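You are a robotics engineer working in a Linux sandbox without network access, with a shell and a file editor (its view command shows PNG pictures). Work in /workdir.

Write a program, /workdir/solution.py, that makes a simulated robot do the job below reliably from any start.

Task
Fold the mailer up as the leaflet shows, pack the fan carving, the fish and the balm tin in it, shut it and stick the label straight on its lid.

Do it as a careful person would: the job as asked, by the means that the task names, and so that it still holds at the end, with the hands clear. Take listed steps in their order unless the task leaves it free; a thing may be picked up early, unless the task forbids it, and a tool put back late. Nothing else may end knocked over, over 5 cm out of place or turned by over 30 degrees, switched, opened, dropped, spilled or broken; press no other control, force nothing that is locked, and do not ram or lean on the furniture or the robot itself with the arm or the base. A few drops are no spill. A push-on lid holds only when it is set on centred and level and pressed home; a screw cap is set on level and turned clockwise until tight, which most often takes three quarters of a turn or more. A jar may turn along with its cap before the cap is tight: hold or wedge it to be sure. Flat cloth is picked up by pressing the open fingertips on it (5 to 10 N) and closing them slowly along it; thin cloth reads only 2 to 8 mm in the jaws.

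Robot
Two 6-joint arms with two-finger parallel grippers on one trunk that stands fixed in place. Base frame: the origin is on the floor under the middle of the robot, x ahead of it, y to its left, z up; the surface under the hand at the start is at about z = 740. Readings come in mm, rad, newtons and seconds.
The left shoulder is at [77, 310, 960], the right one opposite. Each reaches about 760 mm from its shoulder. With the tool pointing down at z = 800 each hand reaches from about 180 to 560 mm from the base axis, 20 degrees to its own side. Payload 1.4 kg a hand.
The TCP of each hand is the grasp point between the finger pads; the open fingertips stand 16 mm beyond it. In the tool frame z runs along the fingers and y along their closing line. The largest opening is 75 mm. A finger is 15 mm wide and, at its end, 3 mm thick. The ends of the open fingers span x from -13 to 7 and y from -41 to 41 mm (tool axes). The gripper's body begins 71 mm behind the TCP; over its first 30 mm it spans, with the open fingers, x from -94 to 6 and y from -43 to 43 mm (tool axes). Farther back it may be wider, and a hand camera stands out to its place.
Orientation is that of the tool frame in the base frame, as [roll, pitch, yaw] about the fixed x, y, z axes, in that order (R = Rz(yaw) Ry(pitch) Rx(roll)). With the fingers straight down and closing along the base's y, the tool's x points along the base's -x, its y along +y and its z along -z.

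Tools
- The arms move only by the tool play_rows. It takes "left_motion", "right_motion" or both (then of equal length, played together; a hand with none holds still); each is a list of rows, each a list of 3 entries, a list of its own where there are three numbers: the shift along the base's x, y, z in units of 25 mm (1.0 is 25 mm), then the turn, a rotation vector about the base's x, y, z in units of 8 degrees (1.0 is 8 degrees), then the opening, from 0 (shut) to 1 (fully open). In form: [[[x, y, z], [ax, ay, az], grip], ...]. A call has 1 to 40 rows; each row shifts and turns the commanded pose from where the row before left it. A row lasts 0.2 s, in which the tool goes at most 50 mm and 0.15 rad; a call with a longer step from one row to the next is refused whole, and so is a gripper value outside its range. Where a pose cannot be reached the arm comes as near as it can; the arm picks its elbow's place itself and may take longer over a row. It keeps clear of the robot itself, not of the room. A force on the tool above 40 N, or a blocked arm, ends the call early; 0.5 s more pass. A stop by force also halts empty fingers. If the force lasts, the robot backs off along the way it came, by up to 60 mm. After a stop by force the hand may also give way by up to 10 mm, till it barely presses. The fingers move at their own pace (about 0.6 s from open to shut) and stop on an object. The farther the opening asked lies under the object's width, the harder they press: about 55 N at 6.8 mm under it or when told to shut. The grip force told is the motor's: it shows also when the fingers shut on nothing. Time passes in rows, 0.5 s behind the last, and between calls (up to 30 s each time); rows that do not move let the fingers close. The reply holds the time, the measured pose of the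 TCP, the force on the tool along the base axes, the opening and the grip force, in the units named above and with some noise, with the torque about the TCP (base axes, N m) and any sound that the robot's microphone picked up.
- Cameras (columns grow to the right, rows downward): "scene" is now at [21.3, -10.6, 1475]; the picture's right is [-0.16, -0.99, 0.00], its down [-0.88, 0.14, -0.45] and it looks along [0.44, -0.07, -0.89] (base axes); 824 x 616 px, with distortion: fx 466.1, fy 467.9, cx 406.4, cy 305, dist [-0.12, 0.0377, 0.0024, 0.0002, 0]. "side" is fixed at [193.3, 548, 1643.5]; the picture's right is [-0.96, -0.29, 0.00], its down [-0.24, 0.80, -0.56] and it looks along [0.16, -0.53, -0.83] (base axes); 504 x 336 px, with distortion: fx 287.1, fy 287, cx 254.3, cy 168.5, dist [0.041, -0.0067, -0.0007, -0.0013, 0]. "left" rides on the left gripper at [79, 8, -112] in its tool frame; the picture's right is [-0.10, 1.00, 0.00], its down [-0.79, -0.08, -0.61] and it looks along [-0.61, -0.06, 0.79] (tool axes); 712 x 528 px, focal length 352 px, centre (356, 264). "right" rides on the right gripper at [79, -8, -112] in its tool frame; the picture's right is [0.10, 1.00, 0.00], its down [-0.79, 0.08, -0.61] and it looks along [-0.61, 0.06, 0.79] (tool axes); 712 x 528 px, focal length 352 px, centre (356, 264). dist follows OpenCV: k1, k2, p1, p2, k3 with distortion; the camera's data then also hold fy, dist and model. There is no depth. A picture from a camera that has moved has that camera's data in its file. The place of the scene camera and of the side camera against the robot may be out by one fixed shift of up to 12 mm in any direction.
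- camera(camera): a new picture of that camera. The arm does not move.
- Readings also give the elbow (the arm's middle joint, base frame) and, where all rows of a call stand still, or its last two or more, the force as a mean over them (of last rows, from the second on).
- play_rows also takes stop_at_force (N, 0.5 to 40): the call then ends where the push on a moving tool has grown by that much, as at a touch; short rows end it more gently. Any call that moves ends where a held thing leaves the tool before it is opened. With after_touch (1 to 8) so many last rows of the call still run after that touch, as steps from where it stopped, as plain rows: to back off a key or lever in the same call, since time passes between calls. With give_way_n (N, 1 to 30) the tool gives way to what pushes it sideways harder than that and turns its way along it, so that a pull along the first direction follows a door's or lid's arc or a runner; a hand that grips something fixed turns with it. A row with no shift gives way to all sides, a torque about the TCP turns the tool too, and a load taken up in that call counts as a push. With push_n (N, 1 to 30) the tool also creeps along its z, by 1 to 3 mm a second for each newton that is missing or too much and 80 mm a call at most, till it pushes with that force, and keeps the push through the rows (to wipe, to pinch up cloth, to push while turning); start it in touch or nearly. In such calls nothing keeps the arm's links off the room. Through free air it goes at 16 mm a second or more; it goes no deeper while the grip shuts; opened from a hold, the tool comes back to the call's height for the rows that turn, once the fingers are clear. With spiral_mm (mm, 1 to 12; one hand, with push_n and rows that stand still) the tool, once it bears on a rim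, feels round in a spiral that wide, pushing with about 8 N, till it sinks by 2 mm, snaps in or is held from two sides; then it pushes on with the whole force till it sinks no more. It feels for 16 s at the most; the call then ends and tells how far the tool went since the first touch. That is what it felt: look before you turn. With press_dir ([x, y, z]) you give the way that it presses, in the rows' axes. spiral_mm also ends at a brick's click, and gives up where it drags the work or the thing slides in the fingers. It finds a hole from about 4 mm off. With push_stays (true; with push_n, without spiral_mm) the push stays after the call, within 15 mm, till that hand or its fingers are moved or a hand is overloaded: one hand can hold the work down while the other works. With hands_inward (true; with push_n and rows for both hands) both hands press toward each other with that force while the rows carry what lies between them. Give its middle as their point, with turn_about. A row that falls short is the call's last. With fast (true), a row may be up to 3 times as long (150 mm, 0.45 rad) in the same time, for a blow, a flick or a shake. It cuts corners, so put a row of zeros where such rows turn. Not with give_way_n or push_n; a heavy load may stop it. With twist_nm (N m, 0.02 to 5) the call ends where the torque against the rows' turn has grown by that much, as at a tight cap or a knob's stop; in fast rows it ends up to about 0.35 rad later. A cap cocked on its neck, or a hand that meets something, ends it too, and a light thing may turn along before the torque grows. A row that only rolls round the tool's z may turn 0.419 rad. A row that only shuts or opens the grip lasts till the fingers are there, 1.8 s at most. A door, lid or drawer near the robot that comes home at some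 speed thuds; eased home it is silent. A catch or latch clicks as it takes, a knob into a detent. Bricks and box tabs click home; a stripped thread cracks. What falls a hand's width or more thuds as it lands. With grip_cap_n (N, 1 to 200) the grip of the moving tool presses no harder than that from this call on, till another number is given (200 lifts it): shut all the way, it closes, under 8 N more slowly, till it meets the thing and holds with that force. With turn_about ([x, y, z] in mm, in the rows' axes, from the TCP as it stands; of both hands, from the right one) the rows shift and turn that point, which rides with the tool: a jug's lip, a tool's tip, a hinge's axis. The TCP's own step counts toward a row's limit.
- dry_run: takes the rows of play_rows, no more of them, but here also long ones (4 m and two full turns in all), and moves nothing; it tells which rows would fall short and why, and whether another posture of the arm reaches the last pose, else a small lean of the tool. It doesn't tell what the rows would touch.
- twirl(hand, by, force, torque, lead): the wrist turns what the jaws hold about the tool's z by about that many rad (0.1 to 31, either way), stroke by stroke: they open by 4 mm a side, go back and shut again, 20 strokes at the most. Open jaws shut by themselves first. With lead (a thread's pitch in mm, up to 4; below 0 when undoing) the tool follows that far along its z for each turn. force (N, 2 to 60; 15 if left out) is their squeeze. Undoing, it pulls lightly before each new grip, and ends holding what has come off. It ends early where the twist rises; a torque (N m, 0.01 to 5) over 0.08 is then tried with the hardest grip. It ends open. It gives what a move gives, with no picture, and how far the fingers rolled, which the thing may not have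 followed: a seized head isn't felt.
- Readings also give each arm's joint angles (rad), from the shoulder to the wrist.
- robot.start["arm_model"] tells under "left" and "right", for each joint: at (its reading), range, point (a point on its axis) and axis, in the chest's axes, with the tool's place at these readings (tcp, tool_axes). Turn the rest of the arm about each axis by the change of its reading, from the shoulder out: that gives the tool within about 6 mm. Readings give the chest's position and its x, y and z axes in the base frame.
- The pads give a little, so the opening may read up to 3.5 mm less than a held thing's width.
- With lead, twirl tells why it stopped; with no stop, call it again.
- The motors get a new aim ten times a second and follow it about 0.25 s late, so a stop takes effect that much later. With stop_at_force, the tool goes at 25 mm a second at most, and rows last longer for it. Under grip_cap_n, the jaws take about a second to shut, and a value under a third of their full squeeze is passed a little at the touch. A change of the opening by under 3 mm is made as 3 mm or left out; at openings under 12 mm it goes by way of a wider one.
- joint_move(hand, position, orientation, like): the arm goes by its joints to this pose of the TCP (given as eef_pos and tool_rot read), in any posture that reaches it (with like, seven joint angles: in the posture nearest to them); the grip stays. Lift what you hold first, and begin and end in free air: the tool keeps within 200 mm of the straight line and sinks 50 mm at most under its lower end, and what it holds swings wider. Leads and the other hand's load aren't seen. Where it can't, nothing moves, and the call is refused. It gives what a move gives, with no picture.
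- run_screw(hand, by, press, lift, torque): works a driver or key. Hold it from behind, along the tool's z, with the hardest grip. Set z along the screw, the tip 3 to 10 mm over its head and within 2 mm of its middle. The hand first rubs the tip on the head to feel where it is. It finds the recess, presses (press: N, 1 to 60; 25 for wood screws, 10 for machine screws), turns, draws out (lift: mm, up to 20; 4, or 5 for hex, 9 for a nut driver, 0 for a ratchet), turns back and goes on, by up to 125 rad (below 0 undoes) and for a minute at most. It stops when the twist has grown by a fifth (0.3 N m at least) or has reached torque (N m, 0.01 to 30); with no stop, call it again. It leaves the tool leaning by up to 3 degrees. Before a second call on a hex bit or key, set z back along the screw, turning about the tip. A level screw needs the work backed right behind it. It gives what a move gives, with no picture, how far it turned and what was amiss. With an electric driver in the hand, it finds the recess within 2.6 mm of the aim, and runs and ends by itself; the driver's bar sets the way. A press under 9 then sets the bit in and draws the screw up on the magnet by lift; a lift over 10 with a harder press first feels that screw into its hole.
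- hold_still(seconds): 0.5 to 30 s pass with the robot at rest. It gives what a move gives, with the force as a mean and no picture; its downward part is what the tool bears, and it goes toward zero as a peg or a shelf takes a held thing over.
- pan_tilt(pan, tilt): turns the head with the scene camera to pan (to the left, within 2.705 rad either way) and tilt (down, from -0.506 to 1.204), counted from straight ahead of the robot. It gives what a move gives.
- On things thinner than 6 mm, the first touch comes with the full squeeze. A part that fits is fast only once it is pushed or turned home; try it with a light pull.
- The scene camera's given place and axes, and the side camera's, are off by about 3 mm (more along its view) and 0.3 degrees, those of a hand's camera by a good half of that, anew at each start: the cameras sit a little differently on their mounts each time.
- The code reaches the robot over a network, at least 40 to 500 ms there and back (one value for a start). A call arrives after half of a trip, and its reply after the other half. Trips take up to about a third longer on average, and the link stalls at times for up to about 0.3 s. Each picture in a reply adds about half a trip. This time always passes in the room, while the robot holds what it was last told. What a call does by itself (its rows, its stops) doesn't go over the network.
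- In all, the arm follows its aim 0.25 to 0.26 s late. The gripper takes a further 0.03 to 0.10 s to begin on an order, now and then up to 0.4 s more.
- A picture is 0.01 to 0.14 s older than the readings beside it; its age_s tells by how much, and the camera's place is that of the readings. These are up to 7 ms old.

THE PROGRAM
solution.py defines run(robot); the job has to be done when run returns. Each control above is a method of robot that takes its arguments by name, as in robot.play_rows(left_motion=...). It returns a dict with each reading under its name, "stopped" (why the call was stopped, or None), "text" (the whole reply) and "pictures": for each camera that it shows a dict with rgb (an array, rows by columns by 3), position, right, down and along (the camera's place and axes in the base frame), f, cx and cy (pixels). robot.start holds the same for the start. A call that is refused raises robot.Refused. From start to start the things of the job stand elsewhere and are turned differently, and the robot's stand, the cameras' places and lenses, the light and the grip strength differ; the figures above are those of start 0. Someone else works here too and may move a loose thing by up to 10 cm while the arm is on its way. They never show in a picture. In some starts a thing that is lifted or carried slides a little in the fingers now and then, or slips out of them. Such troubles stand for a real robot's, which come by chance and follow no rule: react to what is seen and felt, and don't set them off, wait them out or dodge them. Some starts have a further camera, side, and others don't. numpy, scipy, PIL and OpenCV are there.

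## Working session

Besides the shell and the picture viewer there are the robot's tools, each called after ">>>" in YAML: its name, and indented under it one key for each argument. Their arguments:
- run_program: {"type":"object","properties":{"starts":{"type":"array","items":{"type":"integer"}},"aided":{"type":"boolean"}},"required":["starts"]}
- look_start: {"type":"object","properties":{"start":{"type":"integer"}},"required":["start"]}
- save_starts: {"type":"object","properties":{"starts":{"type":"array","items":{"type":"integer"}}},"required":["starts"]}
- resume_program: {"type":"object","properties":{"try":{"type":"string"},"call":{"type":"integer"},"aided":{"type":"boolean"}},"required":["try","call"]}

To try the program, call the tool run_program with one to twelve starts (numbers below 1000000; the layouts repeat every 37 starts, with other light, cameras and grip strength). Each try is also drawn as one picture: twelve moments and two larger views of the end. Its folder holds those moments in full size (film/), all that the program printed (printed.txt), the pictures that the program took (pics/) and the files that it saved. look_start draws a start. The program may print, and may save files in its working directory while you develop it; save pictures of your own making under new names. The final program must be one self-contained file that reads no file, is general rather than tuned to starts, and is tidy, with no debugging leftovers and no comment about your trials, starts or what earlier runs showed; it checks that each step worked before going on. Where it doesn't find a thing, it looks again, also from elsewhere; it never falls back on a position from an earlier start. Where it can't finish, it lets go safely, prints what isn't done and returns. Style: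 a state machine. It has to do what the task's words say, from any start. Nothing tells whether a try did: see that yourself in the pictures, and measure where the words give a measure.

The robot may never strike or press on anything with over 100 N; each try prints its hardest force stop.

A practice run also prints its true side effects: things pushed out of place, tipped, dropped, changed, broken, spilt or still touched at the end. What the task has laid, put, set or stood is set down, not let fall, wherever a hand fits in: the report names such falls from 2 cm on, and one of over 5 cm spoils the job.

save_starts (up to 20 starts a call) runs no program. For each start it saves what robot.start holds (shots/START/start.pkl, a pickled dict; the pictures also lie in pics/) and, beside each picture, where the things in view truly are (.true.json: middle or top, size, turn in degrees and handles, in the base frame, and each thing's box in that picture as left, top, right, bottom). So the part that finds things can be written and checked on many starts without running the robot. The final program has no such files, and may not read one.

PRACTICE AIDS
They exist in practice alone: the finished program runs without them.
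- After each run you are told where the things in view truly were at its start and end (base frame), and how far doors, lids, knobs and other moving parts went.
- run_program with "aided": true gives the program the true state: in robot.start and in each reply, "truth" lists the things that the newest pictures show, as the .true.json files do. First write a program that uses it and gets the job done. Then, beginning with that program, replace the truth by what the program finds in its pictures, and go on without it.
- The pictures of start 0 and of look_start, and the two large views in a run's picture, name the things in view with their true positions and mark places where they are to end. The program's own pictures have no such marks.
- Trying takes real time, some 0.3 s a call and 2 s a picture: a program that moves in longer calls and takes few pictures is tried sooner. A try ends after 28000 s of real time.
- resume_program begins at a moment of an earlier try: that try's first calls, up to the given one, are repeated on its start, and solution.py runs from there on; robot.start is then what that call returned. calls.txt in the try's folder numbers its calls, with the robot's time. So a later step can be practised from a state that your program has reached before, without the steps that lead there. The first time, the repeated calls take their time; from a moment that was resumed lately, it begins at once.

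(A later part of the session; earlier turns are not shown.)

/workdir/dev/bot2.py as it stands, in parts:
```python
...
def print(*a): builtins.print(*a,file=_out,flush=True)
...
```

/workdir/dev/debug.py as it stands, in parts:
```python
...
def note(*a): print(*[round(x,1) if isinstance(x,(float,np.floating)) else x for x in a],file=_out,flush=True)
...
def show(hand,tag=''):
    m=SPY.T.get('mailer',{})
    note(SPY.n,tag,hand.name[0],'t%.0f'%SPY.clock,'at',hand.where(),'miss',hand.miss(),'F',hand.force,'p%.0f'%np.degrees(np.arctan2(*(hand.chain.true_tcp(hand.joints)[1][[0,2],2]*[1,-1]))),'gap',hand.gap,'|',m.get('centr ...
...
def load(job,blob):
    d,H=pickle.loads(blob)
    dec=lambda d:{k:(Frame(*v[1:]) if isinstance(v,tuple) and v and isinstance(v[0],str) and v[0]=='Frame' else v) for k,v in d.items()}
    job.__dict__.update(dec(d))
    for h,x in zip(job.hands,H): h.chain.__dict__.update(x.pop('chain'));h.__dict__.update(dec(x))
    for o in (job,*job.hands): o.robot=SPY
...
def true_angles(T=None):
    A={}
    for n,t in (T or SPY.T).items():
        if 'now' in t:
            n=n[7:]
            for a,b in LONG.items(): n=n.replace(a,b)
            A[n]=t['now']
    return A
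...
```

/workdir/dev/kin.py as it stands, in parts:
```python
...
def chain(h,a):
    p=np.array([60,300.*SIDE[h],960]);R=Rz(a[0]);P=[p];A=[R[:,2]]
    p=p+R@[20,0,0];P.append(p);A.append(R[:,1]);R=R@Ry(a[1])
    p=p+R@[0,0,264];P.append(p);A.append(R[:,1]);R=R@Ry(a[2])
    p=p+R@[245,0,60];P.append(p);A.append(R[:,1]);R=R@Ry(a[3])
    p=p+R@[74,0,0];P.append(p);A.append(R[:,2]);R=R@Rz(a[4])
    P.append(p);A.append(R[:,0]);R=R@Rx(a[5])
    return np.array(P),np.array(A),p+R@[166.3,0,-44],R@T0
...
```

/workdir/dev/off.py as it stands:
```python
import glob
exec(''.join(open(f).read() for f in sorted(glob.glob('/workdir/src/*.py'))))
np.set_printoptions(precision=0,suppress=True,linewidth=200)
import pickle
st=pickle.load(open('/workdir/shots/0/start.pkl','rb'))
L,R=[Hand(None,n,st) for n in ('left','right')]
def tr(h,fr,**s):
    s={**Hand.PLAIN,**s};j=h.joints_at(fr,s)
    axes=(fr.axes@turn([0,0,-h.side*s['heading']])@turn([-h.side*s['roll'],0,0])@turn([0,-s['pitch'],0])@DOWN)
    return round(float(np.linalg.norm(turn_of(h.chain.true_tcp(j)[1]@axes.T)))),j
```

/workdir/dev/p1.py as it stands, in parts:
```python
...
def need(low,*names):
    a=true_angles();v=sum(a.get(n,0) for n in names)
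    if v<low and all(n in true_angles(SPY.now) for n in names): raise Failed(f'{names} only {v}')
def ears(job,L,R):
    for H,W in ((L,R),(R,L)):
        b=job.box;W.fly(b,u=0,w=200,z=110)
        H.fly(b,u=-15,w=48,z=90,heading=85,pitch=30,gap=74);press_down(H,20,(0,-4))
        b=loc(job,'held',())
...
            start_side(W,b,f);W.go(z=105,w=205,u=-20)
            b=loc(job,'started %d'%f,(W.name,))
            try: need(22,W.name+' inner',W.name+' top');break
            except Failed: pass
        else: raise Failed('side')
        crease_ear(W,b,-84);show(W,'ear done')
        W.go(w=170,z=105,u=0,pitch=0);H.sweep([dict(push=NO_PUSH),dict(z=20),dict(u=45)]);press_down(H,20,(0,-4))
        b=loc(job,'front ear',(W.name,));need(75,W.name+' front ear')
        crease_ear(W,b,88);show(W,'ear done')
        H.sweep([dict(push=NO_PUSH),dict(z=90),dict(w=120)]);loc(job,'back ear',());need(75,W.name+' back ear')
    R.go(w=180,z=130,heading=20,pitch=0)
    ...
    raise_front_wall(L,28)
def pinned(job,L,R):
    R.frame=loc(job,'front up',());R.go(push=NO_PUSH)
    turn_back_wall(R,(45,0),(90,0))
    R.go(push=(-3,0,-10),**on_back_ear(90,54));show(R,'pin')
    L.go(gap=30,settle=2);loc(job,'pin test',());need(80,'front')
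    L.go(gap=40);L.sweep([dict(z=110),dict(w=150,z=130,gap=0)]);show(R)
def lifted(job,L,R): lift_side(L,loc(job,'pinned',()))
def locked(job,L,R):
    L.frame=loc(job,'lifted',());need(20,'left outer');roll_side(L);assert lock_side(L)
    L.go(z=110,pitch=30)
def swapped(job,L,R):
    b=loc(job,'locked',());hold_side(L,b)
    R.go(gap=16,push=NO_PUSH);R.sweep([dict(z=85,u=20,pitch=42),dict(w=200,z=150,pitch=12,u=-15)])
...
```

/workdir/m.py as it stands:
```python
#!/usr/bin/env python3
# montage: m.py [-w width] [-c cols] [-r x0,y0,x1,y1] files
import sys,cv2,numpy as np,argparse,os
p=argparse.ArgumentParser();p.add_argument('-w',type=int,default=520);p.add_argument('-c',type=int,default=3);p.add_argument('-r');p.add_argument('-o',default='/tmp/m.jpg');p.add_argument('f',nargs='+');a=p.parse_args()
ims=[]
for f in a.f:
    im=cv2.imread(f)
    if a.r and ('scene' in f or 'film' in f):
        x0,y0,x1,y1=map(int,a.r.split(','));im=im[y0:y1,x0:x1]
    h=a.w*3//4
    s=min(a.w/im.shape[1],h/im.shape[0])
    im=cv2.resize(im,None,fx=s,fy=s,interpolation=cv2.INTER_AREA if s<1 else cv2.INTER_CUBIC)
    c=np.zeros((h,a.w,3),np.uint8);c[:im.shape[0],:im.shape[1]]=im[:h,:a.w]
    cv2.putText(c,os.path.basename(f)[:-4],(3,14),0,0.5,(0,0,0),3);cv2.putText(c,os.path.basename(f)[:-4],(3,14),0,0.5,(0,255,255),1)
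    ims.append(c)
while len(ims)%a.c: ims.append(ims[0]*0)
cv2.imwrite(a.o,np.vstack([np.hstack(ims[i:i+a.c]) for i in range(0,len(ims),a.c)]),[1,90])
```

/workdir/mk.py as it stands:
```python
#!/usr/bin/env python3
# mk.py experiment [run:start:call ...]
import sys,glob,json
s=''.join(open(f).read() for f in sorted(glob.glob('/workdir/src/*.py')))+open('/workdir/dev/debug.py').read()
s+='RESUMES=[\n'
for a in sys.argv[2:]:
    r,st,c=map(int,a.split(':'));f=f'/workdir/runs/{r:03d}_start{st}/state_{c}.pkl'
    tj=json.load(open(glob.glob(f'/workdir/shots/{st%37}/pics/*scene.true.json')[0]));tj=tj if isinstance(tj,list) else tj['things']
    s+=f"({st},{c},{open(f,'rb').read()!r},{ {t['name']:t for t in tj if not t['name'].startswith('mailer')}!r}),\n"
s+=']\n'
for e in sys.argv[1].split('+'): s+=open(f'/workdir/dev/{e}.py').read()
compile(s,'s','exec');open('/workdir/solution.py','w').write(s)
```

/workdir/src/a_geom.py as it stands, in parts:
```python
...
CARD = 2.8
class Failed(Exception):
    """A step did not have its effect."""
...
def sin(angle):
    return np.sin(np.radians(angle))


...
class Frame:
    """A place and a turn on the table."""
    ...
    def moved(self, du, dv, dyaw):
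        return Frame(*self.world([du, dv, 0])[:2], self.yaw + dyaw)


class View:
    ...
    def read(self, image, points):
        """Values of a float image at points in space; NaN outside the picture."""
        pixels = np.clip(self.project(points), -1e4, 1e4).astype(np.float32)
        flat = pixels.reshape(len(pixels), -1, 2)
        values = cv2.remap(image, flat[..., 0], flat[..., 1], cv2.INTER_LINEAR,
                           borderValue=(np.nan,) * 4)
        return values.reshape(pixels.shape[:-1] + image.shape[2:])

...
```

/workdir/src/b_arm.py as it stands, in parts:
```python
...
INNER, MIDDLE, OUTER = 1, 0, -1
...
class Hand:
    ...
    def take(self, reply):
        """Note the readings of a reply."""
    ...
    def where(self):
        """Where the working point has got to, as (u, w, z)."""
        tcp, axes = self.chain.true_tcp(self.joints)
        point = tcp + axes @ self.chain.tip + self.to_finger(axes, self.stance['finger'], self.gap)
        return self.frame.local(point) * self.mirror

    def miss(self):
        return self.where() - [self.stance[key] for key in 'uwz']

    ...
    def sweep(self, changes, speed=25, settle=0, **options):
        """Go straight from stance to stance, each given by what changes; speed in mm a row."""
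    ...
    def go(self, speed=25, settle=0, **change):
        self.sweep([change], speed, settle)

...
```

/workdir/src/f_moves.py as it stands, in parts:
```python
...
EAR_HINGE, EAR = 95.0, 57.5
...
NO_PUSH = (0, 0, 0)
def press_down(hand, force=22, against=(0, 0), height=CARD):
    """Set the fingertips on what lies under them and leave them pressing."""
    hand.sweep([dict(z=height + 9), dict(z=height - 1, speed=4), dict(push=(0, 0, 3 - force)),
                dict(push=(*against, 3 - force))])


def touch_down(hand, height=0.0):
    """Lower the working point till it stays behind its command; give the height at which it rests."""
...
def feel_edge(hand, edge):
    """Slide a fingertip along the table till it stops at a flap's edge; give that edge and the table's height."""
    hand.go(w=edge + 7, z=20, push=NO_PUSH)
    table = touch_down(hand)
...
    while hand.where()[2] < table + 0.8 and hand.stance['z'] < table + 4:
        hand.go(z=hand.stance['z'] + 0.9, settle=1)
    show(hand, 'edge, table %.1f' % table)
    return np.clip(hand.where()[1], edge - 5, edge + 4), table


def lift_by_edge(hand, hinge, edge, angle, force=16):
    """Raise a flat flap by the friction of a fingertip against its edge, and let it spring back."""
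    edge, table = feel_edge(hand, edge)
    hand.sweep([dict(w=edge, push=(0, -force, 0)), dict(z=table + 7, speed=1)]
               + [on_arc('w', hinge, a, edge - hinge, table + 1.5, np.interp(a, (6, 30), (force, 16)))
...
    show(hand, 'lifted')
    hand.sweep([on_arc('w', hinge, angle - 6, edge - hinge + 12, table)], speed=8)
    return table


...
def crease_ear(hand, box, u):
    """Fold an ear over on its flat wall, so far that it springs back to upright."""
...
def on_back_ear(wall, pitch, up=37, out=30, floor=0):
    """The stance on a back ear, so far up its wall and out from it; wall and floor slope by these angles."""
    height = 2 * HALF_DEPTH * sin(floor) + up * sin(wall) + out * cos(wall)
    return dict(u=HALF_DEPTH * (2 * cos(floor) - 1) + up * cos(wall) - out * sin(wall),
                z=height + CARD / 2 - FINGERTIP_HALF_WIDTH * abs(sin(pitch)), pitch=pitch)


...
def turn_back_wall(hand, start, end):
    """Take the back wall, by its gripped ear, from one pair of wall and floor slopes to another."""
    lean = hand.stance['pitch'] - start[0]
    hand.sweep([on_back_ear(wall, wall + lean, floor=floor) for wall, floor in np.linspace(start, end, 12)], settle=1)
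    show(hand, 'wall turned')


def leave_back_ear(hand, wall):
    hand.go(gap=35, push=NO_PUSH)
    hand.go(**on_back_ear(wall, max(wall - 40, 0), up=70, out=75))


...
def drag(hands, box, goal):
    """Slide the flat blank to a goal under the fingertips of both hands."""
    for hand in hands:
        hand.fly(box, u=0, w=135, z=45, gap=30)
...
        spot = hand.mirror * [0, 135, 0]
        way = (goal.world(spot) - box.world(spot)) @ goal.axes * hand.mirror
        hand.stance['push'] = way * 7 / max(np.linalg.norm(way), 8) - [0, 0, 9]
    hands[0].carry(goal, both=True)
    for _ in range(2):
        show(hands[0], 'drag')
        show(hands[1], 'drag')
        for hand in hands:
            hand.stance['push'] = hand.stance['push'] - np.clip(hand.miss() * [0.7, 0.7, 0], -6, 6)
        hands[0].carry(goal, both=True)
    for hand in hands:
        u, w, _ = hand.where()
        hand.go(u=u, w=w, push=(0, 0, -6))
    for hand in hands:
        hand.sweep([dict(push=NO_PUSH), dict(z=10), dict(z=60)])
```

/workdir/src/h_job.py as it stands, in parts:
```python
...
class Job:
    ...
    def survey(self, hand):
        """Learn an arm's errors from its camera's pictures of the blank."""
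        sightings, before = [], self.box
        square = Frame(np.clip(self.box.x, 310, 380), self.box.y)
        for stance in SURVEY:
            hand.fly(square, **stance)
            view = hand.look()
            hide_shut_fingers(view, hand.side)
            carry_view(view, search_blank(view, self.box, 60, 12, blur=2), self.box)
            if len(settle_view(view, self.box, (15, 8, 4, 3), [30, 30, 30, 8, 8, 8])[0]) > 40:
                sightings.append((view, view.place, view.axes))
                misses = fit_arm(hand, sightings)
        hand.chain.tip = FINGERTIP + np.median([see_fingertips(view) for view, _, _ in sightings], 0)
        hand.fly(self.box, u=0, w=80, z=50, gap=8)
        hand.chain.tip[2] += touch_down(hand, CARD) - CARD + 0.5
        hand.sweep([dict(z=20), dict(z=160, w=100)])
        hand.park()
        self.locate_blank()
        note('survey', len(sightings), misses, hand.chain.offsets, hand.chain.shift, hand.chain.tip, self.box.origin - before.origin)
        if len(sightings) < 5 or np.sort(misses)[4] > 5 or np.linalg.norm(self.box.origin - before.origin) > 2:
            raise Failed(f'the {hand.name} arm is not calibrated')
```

```bash
cd /workdir && grep -h -B1 " pin r" runs/079_*/out.txt | cut -c1-170 | sed 's/\.0\b//g' | grep pin; grep -h " pin r" runs/076_start{17,22}/out.txt | cut -c1-170 | sed 's/\.0\b//g'; grep -h "ear gripped r" runs/07[169]_*/out.txt | cut -c1-150| sed 's/\.0\b//g'; python3 m.py -w 712 -c 2 runs/077_start17/c429_right.png runs/077_start17/c428_left.png
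```

```text
352 pin r t370 at [30.9 95.7 32.7] miss [-0.6  0.7  0.4] F [ 3.1 -0.9 10.1] p54 gap 2.3 | [368, -52, 742] -89 0 B=92 F=88 Lbe=89 Lfe=87 Rbe=92 Rfe=93 Rt=4
408 pin r t402 at [31.5 95.9 29.9] miss [ 0.   0.9 -2.5] F [-0.3 -1.9 10.4] p54 gap 2.2 | [366, -56, 741] -90 0 B=92 F=89 Lbe=89 Lfe=88 Rbe=91 Rfe=92 Rt=1
430 pin r t448 at [32.  95.6 31.5] miss [ 0.5  0.6 -0.9] F [-3.6 -2.  15.9] p55 gap 2.2 | [374, 45, 741] -90 0 B=92 F=89 Lbe=90 Lfe=94 Rbe=91 Rfe=90 Rt=3
354 pin r t341 at [33.6 97.1 33.9] miss [2.1 2.1 1.5] F [-0.8 -2.3 14.3] p55 gap 2.2 | [367, -99, 741] -89 0 B=92 F=89 Lbe=90 Lfe=93 Rbe=92 Rfe=92 Rt=2
414 pin r t375 at [32.  95.5 34.2] miss [0.5 0.5 1.9] F [-1.4  0.   9.5] p55 gap 2.2 | [364, -155, 741] -89 0 B=91 F=88 Lbe=88 Lfe=87 Rbe=91 Rfe=92 Rt=1
330 pin r t385 at [32.3 93.6 34.3] miss [ 0.8 -1.4  1.9] F [-1.3 -1.7 18.3] p54 gap 2.2 | [368, -11, 742] -89 1 B=88 F=90 Lbe=90 Lfe=90 Rbe=91 Rfe=93
375 pin r t385 at [32.7 97.9 31.8] miss [ 1.2  2.9 -0.6] F [-5.7 -2.2 16.6] p53 gap 1.9 | [364, -57, 742] -90 0 B=92 F=89 Lbe=88 Lfe=89 Rbe=91 Rfe=90 Rt=1
378 pin r t386 at [32.3 97.3 31.6] miss [ 0.8  2.3 -0.7] F [-2.9 -1.5 17.4] p54 gap 2.2 | [364, -57, 742] -90 0 B=92 F=89 Lbe=88 Lfe=89 Rbe=91 Rfe=90 Rt=1
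381 pin r t388 at [32.6 96.9 32. ] miss [ 1.1  1.9 -0.1] F [-0.8 -1.6 13.7] p58 gap 2.2 | [364, -57, 742] -90 0 B=92 F=89 Lbe=88 Lfe=89 Rbe=91 Rfe=90 Rt=1
384 pin r t389 at [33.  96.9 33.7] miss [1.5 1.9 1.8] F [-1.  -2.6 24.4] p61 gap 2.2 | [364, -57, 742] -90 1 B=91 F=89 Lbe=88 Lfe=89 Rbe=91 Rfe=90 Rt=1
340 pin r t334 at [32.3 94.7 32.4] miss [ 0.8 -0.3 -0.1] F [-2.3 -1.5 15.4] p53 gap 2.2 | [371, 43, 741] -90 0 B=92 F=89 Lbe=89 Lfe=87 Rbe=91 Rfe=90 Ri=26 Rt=5
343 pin r t335 at [30.8 93.3 32. ] miss [-0.7 -1.7 -0.3] F [-0.8 -0.3 16.8] p54 gap 2.2 | [371, 43, 741] -90 0 B=92 F=89 Lbe=89 Lfe=87 Rbe=91 Rfe=90 Ri=26 Rt=5
346 pin r t336 at [32.3 94.4 32. ] miss [ 0.8 -0.6 -0.1] F [-2.1 -1.4 15.7] p58 gap 2.2 | [371, 43, 741] -90 0 B=92 F=89 Lbe=89 Lfe=87 Rbe=91 Rfe=90 Ri=26 Rt=5
349 pin r t337 at [32.1 93.8 32.2] miss [ 0.6 -1.2  0.3] F [-3.  -1.2 22.8] p60 gap 2.2 | [371, 43, 742] -90 0 B=92 F=89 Lbe=89 Lfe=87 Rbe=91 Rfe=91 Ri=26 Rt=5
228 ear gripped r t312 at [69.2 94.7 47.9] miss [-0.5 -0.3 -0. ] F [3.9 0.  1.2] p3 gap 2.2 | [345, -168, 742] -91 0 B=40 Lbe=90 Rbe=90
228 ear gripped r t245 at [70.1 94.2 49. ] miss [ 0.4 -0.8  1.1] F [-5.9 -3.3  0.8] p3 gap 2.2 | [348, 38, 742] -91 0 B=41 Lbe=90 Rbe=90 Rt=3
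230 ear gripped r t244 at [66.9 96.2 48.3] miss [-2.8  1.2  0.4] F [-2.3 -1.5  0.7] p3 gap 0 | [331, -18, 741] -92 0 B=42 Lbe=91
247 ear gripped r t264 at [69.1 95.5 47.9] miss [-0.6  0.5  0. ] F [-5.  -2.5  1.5] p3 gap 2.2 | [349, -113, 741] -91 0 B=40 Lbe=90 Lt=2 Rbe=9
302 ear gripped r t327 at [67.5 96.1 48.9] miss [-2.2  1.1  1. ] F [-5.3 -1.9  0.8] p3 gap 2.3 | [340, -53, 743] -90 1 B=40 Lbe=90 Li=24 Lt=7 
337 ear gripped r t342 at [70.2 96.4 48.1] miss [0.4 1.4 0.1] F [-5.  -1.   1.6] p3 gap 2.2 | [339, -65, 742] -91 0 B=41 Lbe=88 Li=23 Lt=8 Rbe
315 ear gripped r t398 at [70.4 94.6 48.3] miss [ 0.6 -0.4  0.3] F [4.3 0.1 2.3] p3 gap 1.9 | [345, -169, 741] -91 0 B=40 Lbe=90 Li=8 Lt=20 Rb
302 ear gripped r t293 at [70.1 95.6 48.7] miss [0.4 0.6 0.8] F [-6.3 -3.9  1.6] p3 gap 2.2 | [349, 40, 742] -91 0 B=42 Lbe=90 Li=25 Lt=6 Rbe=
314 ear gripped r t325 at [69.5 96.4 49.5] miss [-0.3  1.4  1.6] F [-5.9 -2.3  1. ] p3 gap 2.3 | [342, -58, 742] -90 0 B=42 Lbe=89 Li=28 Lt=2 
370 ear gripped r t358 at [68.5 94.6 47.3] miss [-1.2 -0.4 -0.7] F [ 3.3 -0.1  2.4] p3 gap 2.2 | [339, -64, 741] -91 0 B=42 Lbe=89 Li=29 Lt=1 
392 ear gripped r t402 at [69.3 95.2 45.9] miss [-0.5  0.2 -2.1] F [4.5 1.8 2. ] p3 gap 2 | [349, 36, 741] -91 0 B=42 Lbe=90 Li=29 Lt=3 Rbe=
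316 ear gripped r t300 at [69.3 96.9 46.7] miss [-0.5  1.9 -1.3] F [-2.6 -1.5  1.8] p3 gap 2.2 | [343, -108, 742] -91 0 B=41 Lbe=90 Li=28 Lt=2
376 ear gripped r t334 at [71.2 97.1 48. ] miss [1.4 2.1 0.1] F [-6.3 -0.6  1.4] p3 gap 2.2 | [334, -168, 742] -90 0 B=39 Lbe=88 Li=27 Lt=2 Rb
292 ear gripped r t337 at [69.5 94.9 48.3] miss [-0.3 -0.1  0.3] F [1.  1.5 1.1] p3 gap 1.9 | [339, -18, 742] -91 0 B=42 Lbe=90 Li=30 Lt=1 Rbe
```

View /tmp/m.jpg

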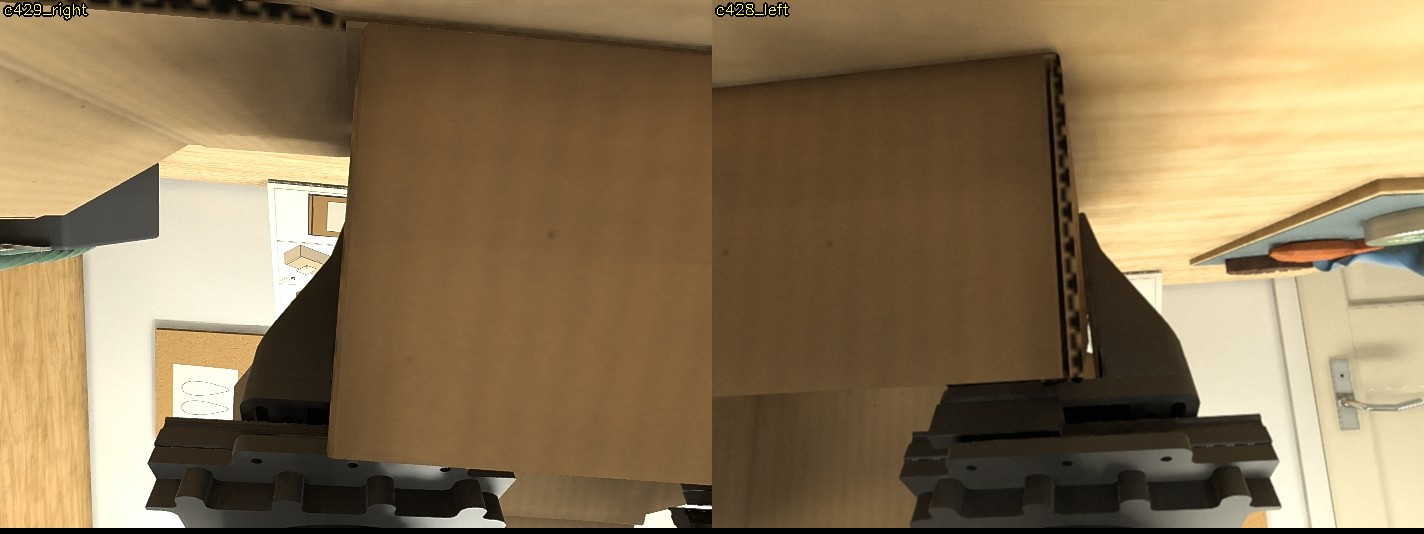

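```bash
cd /workdir && python3 - <<'E'
import pickle,glob,re,numpy as np
exec(open('dev/off.py').read());np.set_printoptions(precision=1)
for s in (23,3,22,20,17):
    d=f'runs/079_start{s}';log=pickle.load(open(d+'/log.pkl','rb'));txt=open(d+'/out.txt').read().split('\n')
    for i,l in enumerate(txt):
        m=re.match(r'(\d+) edge, table (\S+) (\w) .*?at \[\s*(\S+)\s+(\S+)',l)
        if not m: continue
        n=int(m[1]);h=L if m[3]=='l' else R;u=float(m[4]);w=float(m[5])
        loc=[r for k,t,r in log if t=='loc' and k<n][-1];h.chain.__dict__.update(loc['hands'][h is R]['chain']);h.frame=Frame(*loc['box']);h.stance=dict(finger=OUTER)
        parts=['outer wall','wall top','inner wall'] if w>200 else ['front ear' if u<0 else 'back ear']
        rows=[r for k,t,r in log if t=='play_rows' and k<=n+2][-6:];out=[]
        for r in rows:
            h.take(r);T={t['name']:t for t in r['truth']};p=h.where()
            out.append('w%.1f z%.1f F%.0f/%.0f a%s'%(p[1],p[2]-float(m[2]),h.force[1]*h.side,h.force[2],','.join('%g'%T.get(f'mailer {h.name} {q}',{}).get('now',99) for q in parts)))
        ok=sum(T.get(f'mailer {h.name} {q}',{}).get('now',0) for q in parts)>30
        if not ok or s in(3,): print(s,m[3],parts[-1][:5],'OK ' if ok else 'BAD',' | '.join(out[:-1]))
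E
```

```text
23 r inner BAD w259.4 z7.9 F-2/1 a0,-0,-0 | w259.2 z0.2 F1/5 a0,-0,-0 | w259.0 z-0.0 F0/13 a0,-0,-0 | w251.2 z0.3 F7/8 a0,-0,-0 | w249.9 z0.8 F6/2 a0.1,-0,-0
23 r inner BAD w258.2 z7.6 F-1/2 a0.5,-0.6,-0.4 | w258.6 z0.3 F-0/5 a0.5,-0.6,-0.4 | w258.8 z-0.0 F0/13 a0.5,-0.6,-0.4 | w250.1 z-0.1 F8/8 a0.5,-0.6,-0.4 | w249.9 z1.1 F7/1 a0.9,-0.6,-0.4
23 r inner BAD w258.1 z7.8 F-0/3 a0.5,-0.7,-0.2 | w259.2 z0.1 F-0/6 a0.5,-0.7,-0.2 | w258.9 z0.0 F1/12 a0.5,-0.7,-0.2 | w250.6 z0.1 F7/7 a0.5,-0.7,-0.2 | w249.8 z1.3 F7/1 a0.9,-0.7,-0.2
3 r inner BAD w259.3 z-0.0 F-2/13 a0,-0,-0 | w255.7 z0.1 F7/8 a0,-0,-0 | w251.8 z0.2 F6/4 a0,-0,-0 | w251.8 z0.4 F5/2 a0,-0,-0 | w251.6 z0.8 F5/-1 a0.1,-0,-0
3 r inner BAD w254.2 z0.2 F6/5 a0.4,-1.5,0.8 | w251.6 z0.2 F5/3 a0.4,-1.5,0.8 | w251.4 z0.5 F5/-1 a0.4,-1.5,0.8 | w251.4 z0.6 F5/-3 a0.4,-1.4,0.9 | w251.5 z1.2 F5/-3 a0.4,-1.1,1.1
3 r inner OK  w261.3 z-0.0 F-2/14 a0.2,-1.7,2.2 | w255.8 z0.3 F6/9 a0.1,-1.7,2 | w252.7 z0.4 F6/4 a0.1,-1.6,2.2 | w251.2 z0.7 F6/2 a0.1,-1.6,2.2 | w251.4 z1.1 F5/-2 a0.1,-1.6,2.4
3 r front OK  w159.8 z0.0 F-1/8 a0 | w151.8 z0.3 F6/3 a0 | w151.5 z0.6 F9/-2 a0 | w151.7 z0.7 F7/-2 a0.2 | w151.4 z2.2 F6/-2 a1.7
3 r back  OK  w160.0 z0.1 F0/8 a0 | w159.8 z-0.0 F-0/8 a0 | w152.7 z0.1 F7/7 a0 | w151.5 z0.4 F7/2 a0 | w151.3 z1.8 F6/0 a0.9
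3 l inner BAD w259.7 z8.7 F0/2 a0,-0,-0 | w260.7 z0.5 F0/3 a0,-0,-0 | w260.7 z0.3 F0/5 a0,-0,-0 | w260.8 z-0.0 F1/7 a0,-0,-0 | w249.1 z0.9 F10/2 a0,-0,-0
3 l inner OK  w259.9 z1.3 F-0/2 a0.5,-0.4,-0.2 | w259.8 z0.3 F2/7 a0.5,-0.4,-0.2 | w260.0 z0.0 F2/11 a0.5,-0.4,-0.2 | w249.3 z0.8 F10/3 a0.5,-0.4,-0.2 | w248.9 z1.5 F3/-2 a0.5,-0.4,-0.2
3 l front OK  w158.2 z8.9 F-0/2 a0 | w158.4 z0.8 F0/4 a0 | w158.2 z0.4 F-0/6 a0 | w157.8 z-0.0 F3/9 a0 | w148.5 z2.2 F11/2 a1.2
3 l back  BAD w158.9 z8.9 F3/2 a0 | w158.8 z0.7 F-3/4 a0 | w158.7 z0.3 F6/4 a0 | w158.5 z-0.0 F5/6 a0 | w147.4 z1.6 F13/1 a0.4
22 r back  BAD w160.3 z79.3 F3/0 a0 | w161.0 z21.2 F0/2 a0 | w161.0 z4.9 F2/2 a0 | w161.4 z0.0 F1/2 a0 | w150.4 z2.2 F10/2 a1.2
20 l inner BAD w260.1 z8.1 F1/2 a0,-0,-0 | w260.5 z1.1 F-0/2 a0,-0,-0 | w260.6 z0.1 F0/4 a0,-0,-0 | w260.8 z-0.0 F1/5 a0,-0,-0 | w250.8 z1.4 F10/0 a0.3,-0,-0
20 l back  BAD w159.4 z21.3 F-0/3 a0 | w159.0 z7.3 F-1/1 a0 | w158.4 z0.2 F-4/4 a0 | w158.5 z-0.0 F-6/7 a0 | w148.9 z1.5 F10/2 a-0
17 l inner BAD w260.1 z0.4 F-1/5 a0,0.2,-0 | w260.2 z0.0 F1/11 a0,0.2,-0 | w249.1 z0.3 F9/4 a0,0.2,-0 | w248.9 z0.8 F6/-2 a0.1,0.2,-0 | w248.9 z1.3 F6/-3 a0.1,0.2,-0
```

```bash
cd /workdir && cat > dev/x7.py <<'E'
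def experiment(job):
    L,R=job.hands;W=R
    def st(tag,t):
        a=true_angles();p=W.where();o,tt,i=[a['right '+k] for k in('outer','top','inner')]
        return '%s u%.1f w%.1f z%.1f F%.0f/%.0f e%.1f (%g,%g,%g)'%(tag,p[0],p[1],p[2]-t,-W.force[1],W.force[2],73*sin(o)+7*sin(o+tt)+73*sin(o+tt+i),o,tt,i)
    for u,roll,f,v in (-44,4,11,1),(-44,12,11,1),(-44,4,6,1),(-44,4,11,4),(-44,12,16,1):
        W.go(u=u,z=20,w=260,roll=roll,push=NO_PUSH);e,t=feel_edge(W,253);out=[st('e',t)]
        W.go(w=e,push=(0,-f,0));out.append(st('f',t))
        W.go(z=t+4,speed=v);out.append(st('4',t))
        W.go(z=t+10,speed=v);out.append(st('10',t))
        note(u,roll,f,v,*out,sep='\n     ') if 0 else note(u,roll,f,v,'\n    '+'\n    '.join(out))
        W.sweep([dict(push=NO_PUSH,w=258),dict(z=25),dict(w=185,roll=12)]);press_down(W,10);W.sweep([dict(push=NO_PUSH),dict(z=20)])
E
./mk.py x7 76:23:83; sed -i 's/^    L,R=job.hands;W=R$/    L,R=job.hands;H,W=L,R;b=job.box;W.fly(b,u=0,w=200,z=110);H.fly(b,u=-15,w=48,z=90,heading=85,pitch=30,gap=74);press_down(H,20,(0,-4));W.fly(b, u=-30, w=SIDE_EDGE, z=70, roll=4, gap=70, finger=OUTER)/' dev/x7.py; ./mk.py x7 76:23:83
```

```text
(no output)
```

>>> resume_program:
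  try: "076_start23"
  call: 83
  aided: true

```text
start 23: the program ran to its end; ended at 184 s after 150 calls; force stops 0; side effects: parcel is still touched; picture: runs/080_start23/film.png
truly, at the start (base frame, mm): mailer middle [305.0, -23.0, 741.0], turned -93.0 degrees; fan carving middle [521.0, 282.0, 757.0], turned -100.0 degrees; mailer inside top [309.0, -23.0, 743.0], turned -93.0 degrees; fish middle [442.0, 296.0, 757.0], turned -100.0 degrees; balm tin middle [363.0, 309.0, 757.0], turned -100.0 degrees; label middle [410.0, -311.0, 815.0], turned -89.0 degrees; mailer left inner wall middle [317.0, 191.0, 741.0], turned to 0.0 degrees (shut 90.0, open 0.0); mailer front wall middle [207.0, -18.0, 741.0], turned to 0.0 degrees (shut 90.0, open 0.0); mailer left wall top middle [314.0, 152.0, 741.0], turned to 0.0 degrees (shut 90.0, open 0.0); mailer left outer wall middle [312.0, 112.0, 741.0], turned to 0.0 degrees (shut 90.0, open 0.0); mailer right front ear middle [202.0, -140.0, 741.0], turned to -0.0 degrees (shut 90.0, open 0.0); mailer right outer wall middle [298.0, -158.0, 741.0], turned to 0.0 degrees (shut 90.0, open 0.0); order board middle [442.0, 295.0, 744.0], turned -100.0 degrees; mailer back wall middle [403.0, -28.0, 741.0], turned to -0.0 degrees (shut 90.0, open 0.0); mailer left front ear middle [215.0, 105.0, 741.0], turned to -0.0 degrees (shut 90.0, open 0.0); mailer left back ear middle [408.0, 94.0, 741.0], turned to 0.0 degrees (shut 90.0, open 0.0)
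truly, at the end (base frame, mm): mailer middle [306.0, -25.0, 741.0], turned -93.0 degrees; fan carving middle [521.0, 282.0, 757.0], turned -100.0 degrees; mailer inside top [310.0, -25.0, 743.0], turned -93.0 degrees; fish middle [442.0, 296.0, 757.0], turned -100.0 degrees; balm tin middle [363.0, 309.0, 757.0], turned -100.0 degrees; label middle [410.0, -311.0, 815.0], turned -89.0 degrees; mailer right outer wall middle [298.0, -159.0, 742.0], turned to 0.0 degrees (shut 90.0, open 0.0); mailer right wall top middle [296.0, -199.0, 742.0], turned to -0.3 degrees (shut 90.0, open 0.0); mailer right front ear middle [202.0, -142.0, 742.0], turned to 0.0 degrees (shut 90.0, open 0.0); mailer left outer wall middle [313.0, 110.0, 742.0], turned to 0.0 degrees (shut 90.0, open 0.0); mailer right inner wall middle [294.0, -238.0, 742.0], turned to 0.3 degrees (shut 90.0, open 0.0); mailer front wall middle [208.0, -19.0, 742.0], turned to 0.0 degrees (shut 90.0, open 0.0); mailer left front ear middle [216.0, 103.0, 742.0], turned to 0.0 degrees (shut 90.0, open 0.0); mailer left wall top middle [315.0, 150.0, 742.0], turned to -0.0 degrees (shut 90.0, open 0.0); mailer back wall middle [404.0, -30.0, 741.0], turned to 0.0 degrees (shut 90.0, open 0.0); mailer left back ear middle [409.0, 92.0, 742.0], turned to 0.0 degrees (shut 90.0, open 0.0)
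truly, parts that move: mailer left inner wall turns from 90 (shut) to 0 (open) degrees: 0 at the start, 0 to 0 on the way, -0 at the end; mailer front wall turns from 90 (shut) to 0 (open) degrees: 0 at the start, 0 to 0 on the way, 0 at the end; mailer left wall top turns from 90 (shut) to 0 (open) degrees: 0 at the start, 0 to 0 on the way, -0 at the end; mailer left outer wall turns from 90 (shut) to 0 (open) degrees: 0 at the start, 0 to 0 on the way, 0 at the end; mailer right front ear turns from 90 (shut) to 0 (open) degrees: -0 at the start, -0 to -0 on the way, 0 at the end; mailer right outer wall turns from 90 (shut) to 0 (open) degrees: 0 at the start, 0 to 2.5 on the way, 0 at the end; mailer back wall turns from 90 (shut) to 0 (open) degrees: -0 at the start, -0 to -0 on the way, 0 at the end; mailer left front ear turns from 90 (shut) to 0 (open) degrees: -0 at the start, -0 to -0 on the way, 0 at the end
```

```bash
cd /workdir; cat runs/080*/out.txt | grep -v "edge, table" | cut -c1-200 | sed 's/\.0\b//g'
```

```text
-44 4 11 1 
    e u-45.1 w249.6 z1.1 F6/-4 e0.5 (0.2,-0,0)
    f u-45 w249.8 z1.4 F9/1 e0.8 (0.3,-0,0)
    4 u-44.6 w249.3 z5.6 F6/-3 e4.9 (1.8,0.1,0)
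    10 u-44.3 w249.5 z11.6 F5/-2 e10.9 (2.1,2.1,1.9)
-44 12 11 1 
    e u-45 w250.7 z0.9 F6/1 e-0 (0,-0.3,0.3)
    f u-44.8 w250.4 z0.8 F8/4 e-0 (0,-0.3,0.3)
    4 u-44.7 w250.3 z4.9 F7/-3 e4 (1.3,0.1,0.3)
    10 u-44.5 w250.3 z10.6 F5/-2 e9.6 (1.6,2.1,1.9)
-44 4 6 1 
    e u-44.6 w250.5 z1.3 F4/-4 e0.8 (0.3,-0.2,0.2)
    f u-44.9 w251.1 z1.7 F5/0 e1.3 (0.5,-0.2,0.2)
    4 u-44.1 w251.3 z5.5 F2/-3 e4.9 (1.6,0.3,0.2)
    10 u-44.4 w251.3 z10.6 F2/-3 e9.9 (2.5,1.3,1.1)
-44 4 11 4 
    e u-45.2 w250.8 z1.9 F6/-3 e1.2 (0.5,-0.3,0.2)
    f u-45.5 w250.7 z1.8 F7/2 e1.6 (0.6,-0.2,0.2)
    4 u-45.2 w250.7 z5.4 F8/-3 e4.9 (1.7,0.1,0.2)
    10 u-45 w250.4 z11.8 F7/-2 e10.9 (2,2.2,2)
-44 12 16 1 
    e u-45.4 w251.2 z1.1 F7/-3 e0.8 (0.3,-0.4,0.4)
    f u-45.3 w250.7 z2 F10/-3 e1.6 (0.6,-0.4,0.4)
    4 u-45.6 w250.6 z4.3 F12/-4 e4 (1.3,-0,0.4)
    10 u-45.3 w250.4 z10.3 F11/-3 e9.7 (1.4,2.3,2.2)
```

```bash
cd /workdir && sed -n '/ pin r/,/LOC lifted/p' runs/079_start8/out.txt | grep -v NEAR | cut -c1-190 | sed 's/\.0\b//g'; grep -A3 "LOC drag" runs/079_start19/out.txt | cut -c1-150 | head -12; python3 - <<'E'
s=open('src/f_moves.py').read()
s=s.replace("hand.go(w=edge, push=(0, -12, 0), speed=2.5)","hand.go(w=edge, z=hand.stance['z'] - 0.8, push=(0, -14, 0), speed=1)")
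s=s.replace('''np.interp(a, (6, 30), (force, 16)))
                  for a in np.r_[8, np.linspace(13, angle, 9)]])''','''force + 2, speed=3 + a / 6)
                  for a in np.r_[8, np.linspace(13, angle, 9)]])''')
s=s.replace('''def leave_back_ear''','''def pin_front_ear(hand, heading):
    """Lower the fingers that hold the back ear over the front ear. Tells whether that went in between them."""
    hand.sweep([dict(heading=heading, w=EAR_HINGE + 30 * sin(heading), **on_back_ear(70, 32))]
               + [on_back_ear(wall, wall - 42) for wall in (80, 90)] + [dict(push=(-3, 0, -10))], speed=12, settle=1)
    height, force = hand.miss()[2], hand.force[2]
    show(hand, 'pin 48')
    for pitch in 52, 55, 57, 59, 61, 63:
        hand.go(settle=1, **on_back_ear(90, pitch))
        show(hand, 'pin %d' % pitch)
        if hand.miss()[2] - height + (hand.force[2] - force) / 4 > 3:
            break
    return pitch > 56


def leave_back_ear''')
open('src/f_moves.py','w').write(s)
s=open('dev/p1.py').read()
s=s.replace("for f in 11,8,14:","for f in 15,18,12,15:")
s=s.replace('''        crease_ear(W,b,-84);show(W,'ear done')
''','''        ear(job,W,-84,' front ear')
''').replace('''        crease_ear(W,b,88);show(W,'ear done')
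''','''        ear(job,W,88,' back ear')
''').replace("b=loc(job,'front ear',(W.name,));need(75,W.name+' front ear')","b=loc(job,'moved',())").replace(";loc(job,'back ear',());need(75,W.name+' back ear')","")
s=s.replace("def ears(",'''def ear(job,W,u,n):
    for k in range(3):
        crease_ear(W,job.box,u);loc(job,'started'+n,(W.name,))
        if true_angles()[W.name+n]>75: return
    raise Failed(n)
def ears(''')
a=s.index("def pinned");b=s.index("def lifted(")
s=s[:a]+'''def pinned(job,L,R):
    R.frame=loc(job,'front up',());R.go(push=NO_PUSH)
    turn_back_wall(R,(45,0),(70,0))
    for h in -1,-3.5,1.5,-1:
        if pin_front_ear(R,h):
            L.go(gap=24,settle=2);loc(job,'pin test',('left',))
            if true_angles()['front']>85: break
            L.go(gap=0)
        R.sweep([dict(push=NO_PUSH,**on_back_ear(88,46)),on_back_ear(70,32)],speed=12)
    else: raise Failed('pin')
    L.go(gap=40);L.sweep([dict(z=110),dict(w=150,z=130,gap=0)]);show(R)
'''+s[b:]
open('dev/p1.py','w').write(s)
E
./mk.py p1
cat > sm.sh <<'E'
#!/bin/bash
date; for d in runs/$1_*; do echo "== $d $(grep saved $d/out.txt | tail -1)"; grep -E "LOC (drag|started|pin test)|STOP|SOUND|END" $d/out.txt | sed 's/moved.*//;s/^[0-9]* LOC //;s/\(started [a-z0-9]*\).*/\1/;s/started /s/' | cut -c1-70 | tr '\n' ';'; echo; tail -3 $d/out.txt | grep . | cut -c1-200; done
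E
chmod +x sm.sh
```

```text
330 pin r t385 at [32.3 93.6 34.3] miss [ 0.8 -1.4  1.9] F [-1.3 -1.7 18.3] p54 gap 2.2 | [368, -11, 742] -89 1 B=88 F=90 Lbe=90 Lfe=90 Rbe=91 Rfe=93
333 LOC pin test 371 -13 1 moved [1.4 1.2] B=88 F=91 Lbe=90 Lfe=90 Rbe=91 Rfe=93
337  r t391 at [32.9 93.3 34.1] miss [ 1.4 -1.7  1.7] F [ 1.2 -0.2 13.9] p55 gap 1.9 | [367, -11, 742] -89 0 B=88 F=91 Lfe=90 Rbe=91 Rfe=93 Ri=32
== saved 337 pinned t391
338 LOC pinned 370 -13 1 moved [-0.5 -0.1] B=88 F=91 Lfe=90 Rbe=91 Rfe=93 Ri=32
342 pinched l t400 at [-17.1 206.2  47.4] miss [-2.1 -0.9  0.2] F [-0.5 -0.4 -0.2] p15 gap 2.2 | [367, -10, 742] -89 0 B=88 Li=43 Lo=5 Lt=7 Rbe=91 Rfe=93 Ri=32
344 lifted l t405 at [-18.9 103.9 129.7] miss [-3.9  1.3 -0.8] F [ 0.   5.1 -2.2] p27 gap 2.2 | [363, -9, 744] -87 1 B=88 Li=21 Lo=78 Lt=2 Rbe=93 Rfe=96 Ro=2
348 let go l t409 at [-15.4 222.7 137.9] miss [-0.4  0.7 -2.1] F [-0.8  0.5  2.1] p31 gap 0 | [363, -9, 743] -87 1 B=88 F=90 Li=30 Lt=3 Rbe=93 Rfe=95 Ri=32 Ro=1
== saved 348 lifted t409
349 LOC lifted 366 -11 3 moved [-4.2  2.3] B=88 F=90 Li=30 Lt=3 Rbe=93 Rfe=95 Ri=32 Ro=1
77 LOC drag 242 32 21 moved [-0. -0.] 
  LEAN 0 left hand would fall short: row 1 (row 1: the arm would meet the robot's body; short by 23.0 mm and 0.105 rad;
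  LEAN 3 left hand would fall short: row 3 (row 3: the arm would meet the robot's body; short by 9.0 mm and 0.035 rad; 
89 drag l t112 at [  3.4 138.4   1.2] miss [ 3.4  3.4 -0.6] F [-5.1  0.6  5.1] p-5 gap 30.1 | [278.0, 32.0, 741.0] -77.0 0 
--
102 LOC drag 273 34 13 moved [29.7 -9.2] 
112 drag l t131 at [  7.7 137.3   1.6] miss [ 7.7  2.3 -0.2] F [-5.1 -0.5  4.1] p2 gap 30.1 | [286.0, 34.0, 741.0] -81.0 0 
112 drag r t131 at [ -1.9 137.2   1.8] miss [-1.9  2.2  0. ] F [3.4 2.5 9. ] p-0 gap 30.1 | [286.0, 34.0, 741.0] -81.0 0 
114 drag l t133 at [  6.3 136.6   1.6] miss [ 6.3  1.6 -0.2] F [-2.7  1.4  7.3] p1 gap 29.9 | [286.0, 34.0, 741.0] -81.0 0 
--
125 LOC drag 281 36 10 moved [8.3 0. ] 
135 drag l t150 at [  7.4 137.8   1.8] miss [ 7.4  2.8 -0. ] F [-4.4  1.5  3.5] p2 gap 30.1 | [291.0, 35.0, 741.0] -83.0 0 
```

```bash
cd /workdir && python3 - <<'E'
s=open('src/f_moves.py').read()
s=s.replace("        press_down(hand, 12)\n        spot","        touch_down(hand, CARD)\n        hand.go(push=(0, 0, -10))\n        spot").replace("- [0, 0, 9]","- [0, 0, 10]")
open('src/f_moves.py','w').write(s)
E
./mk.py p1
```

```text
(no output)
```

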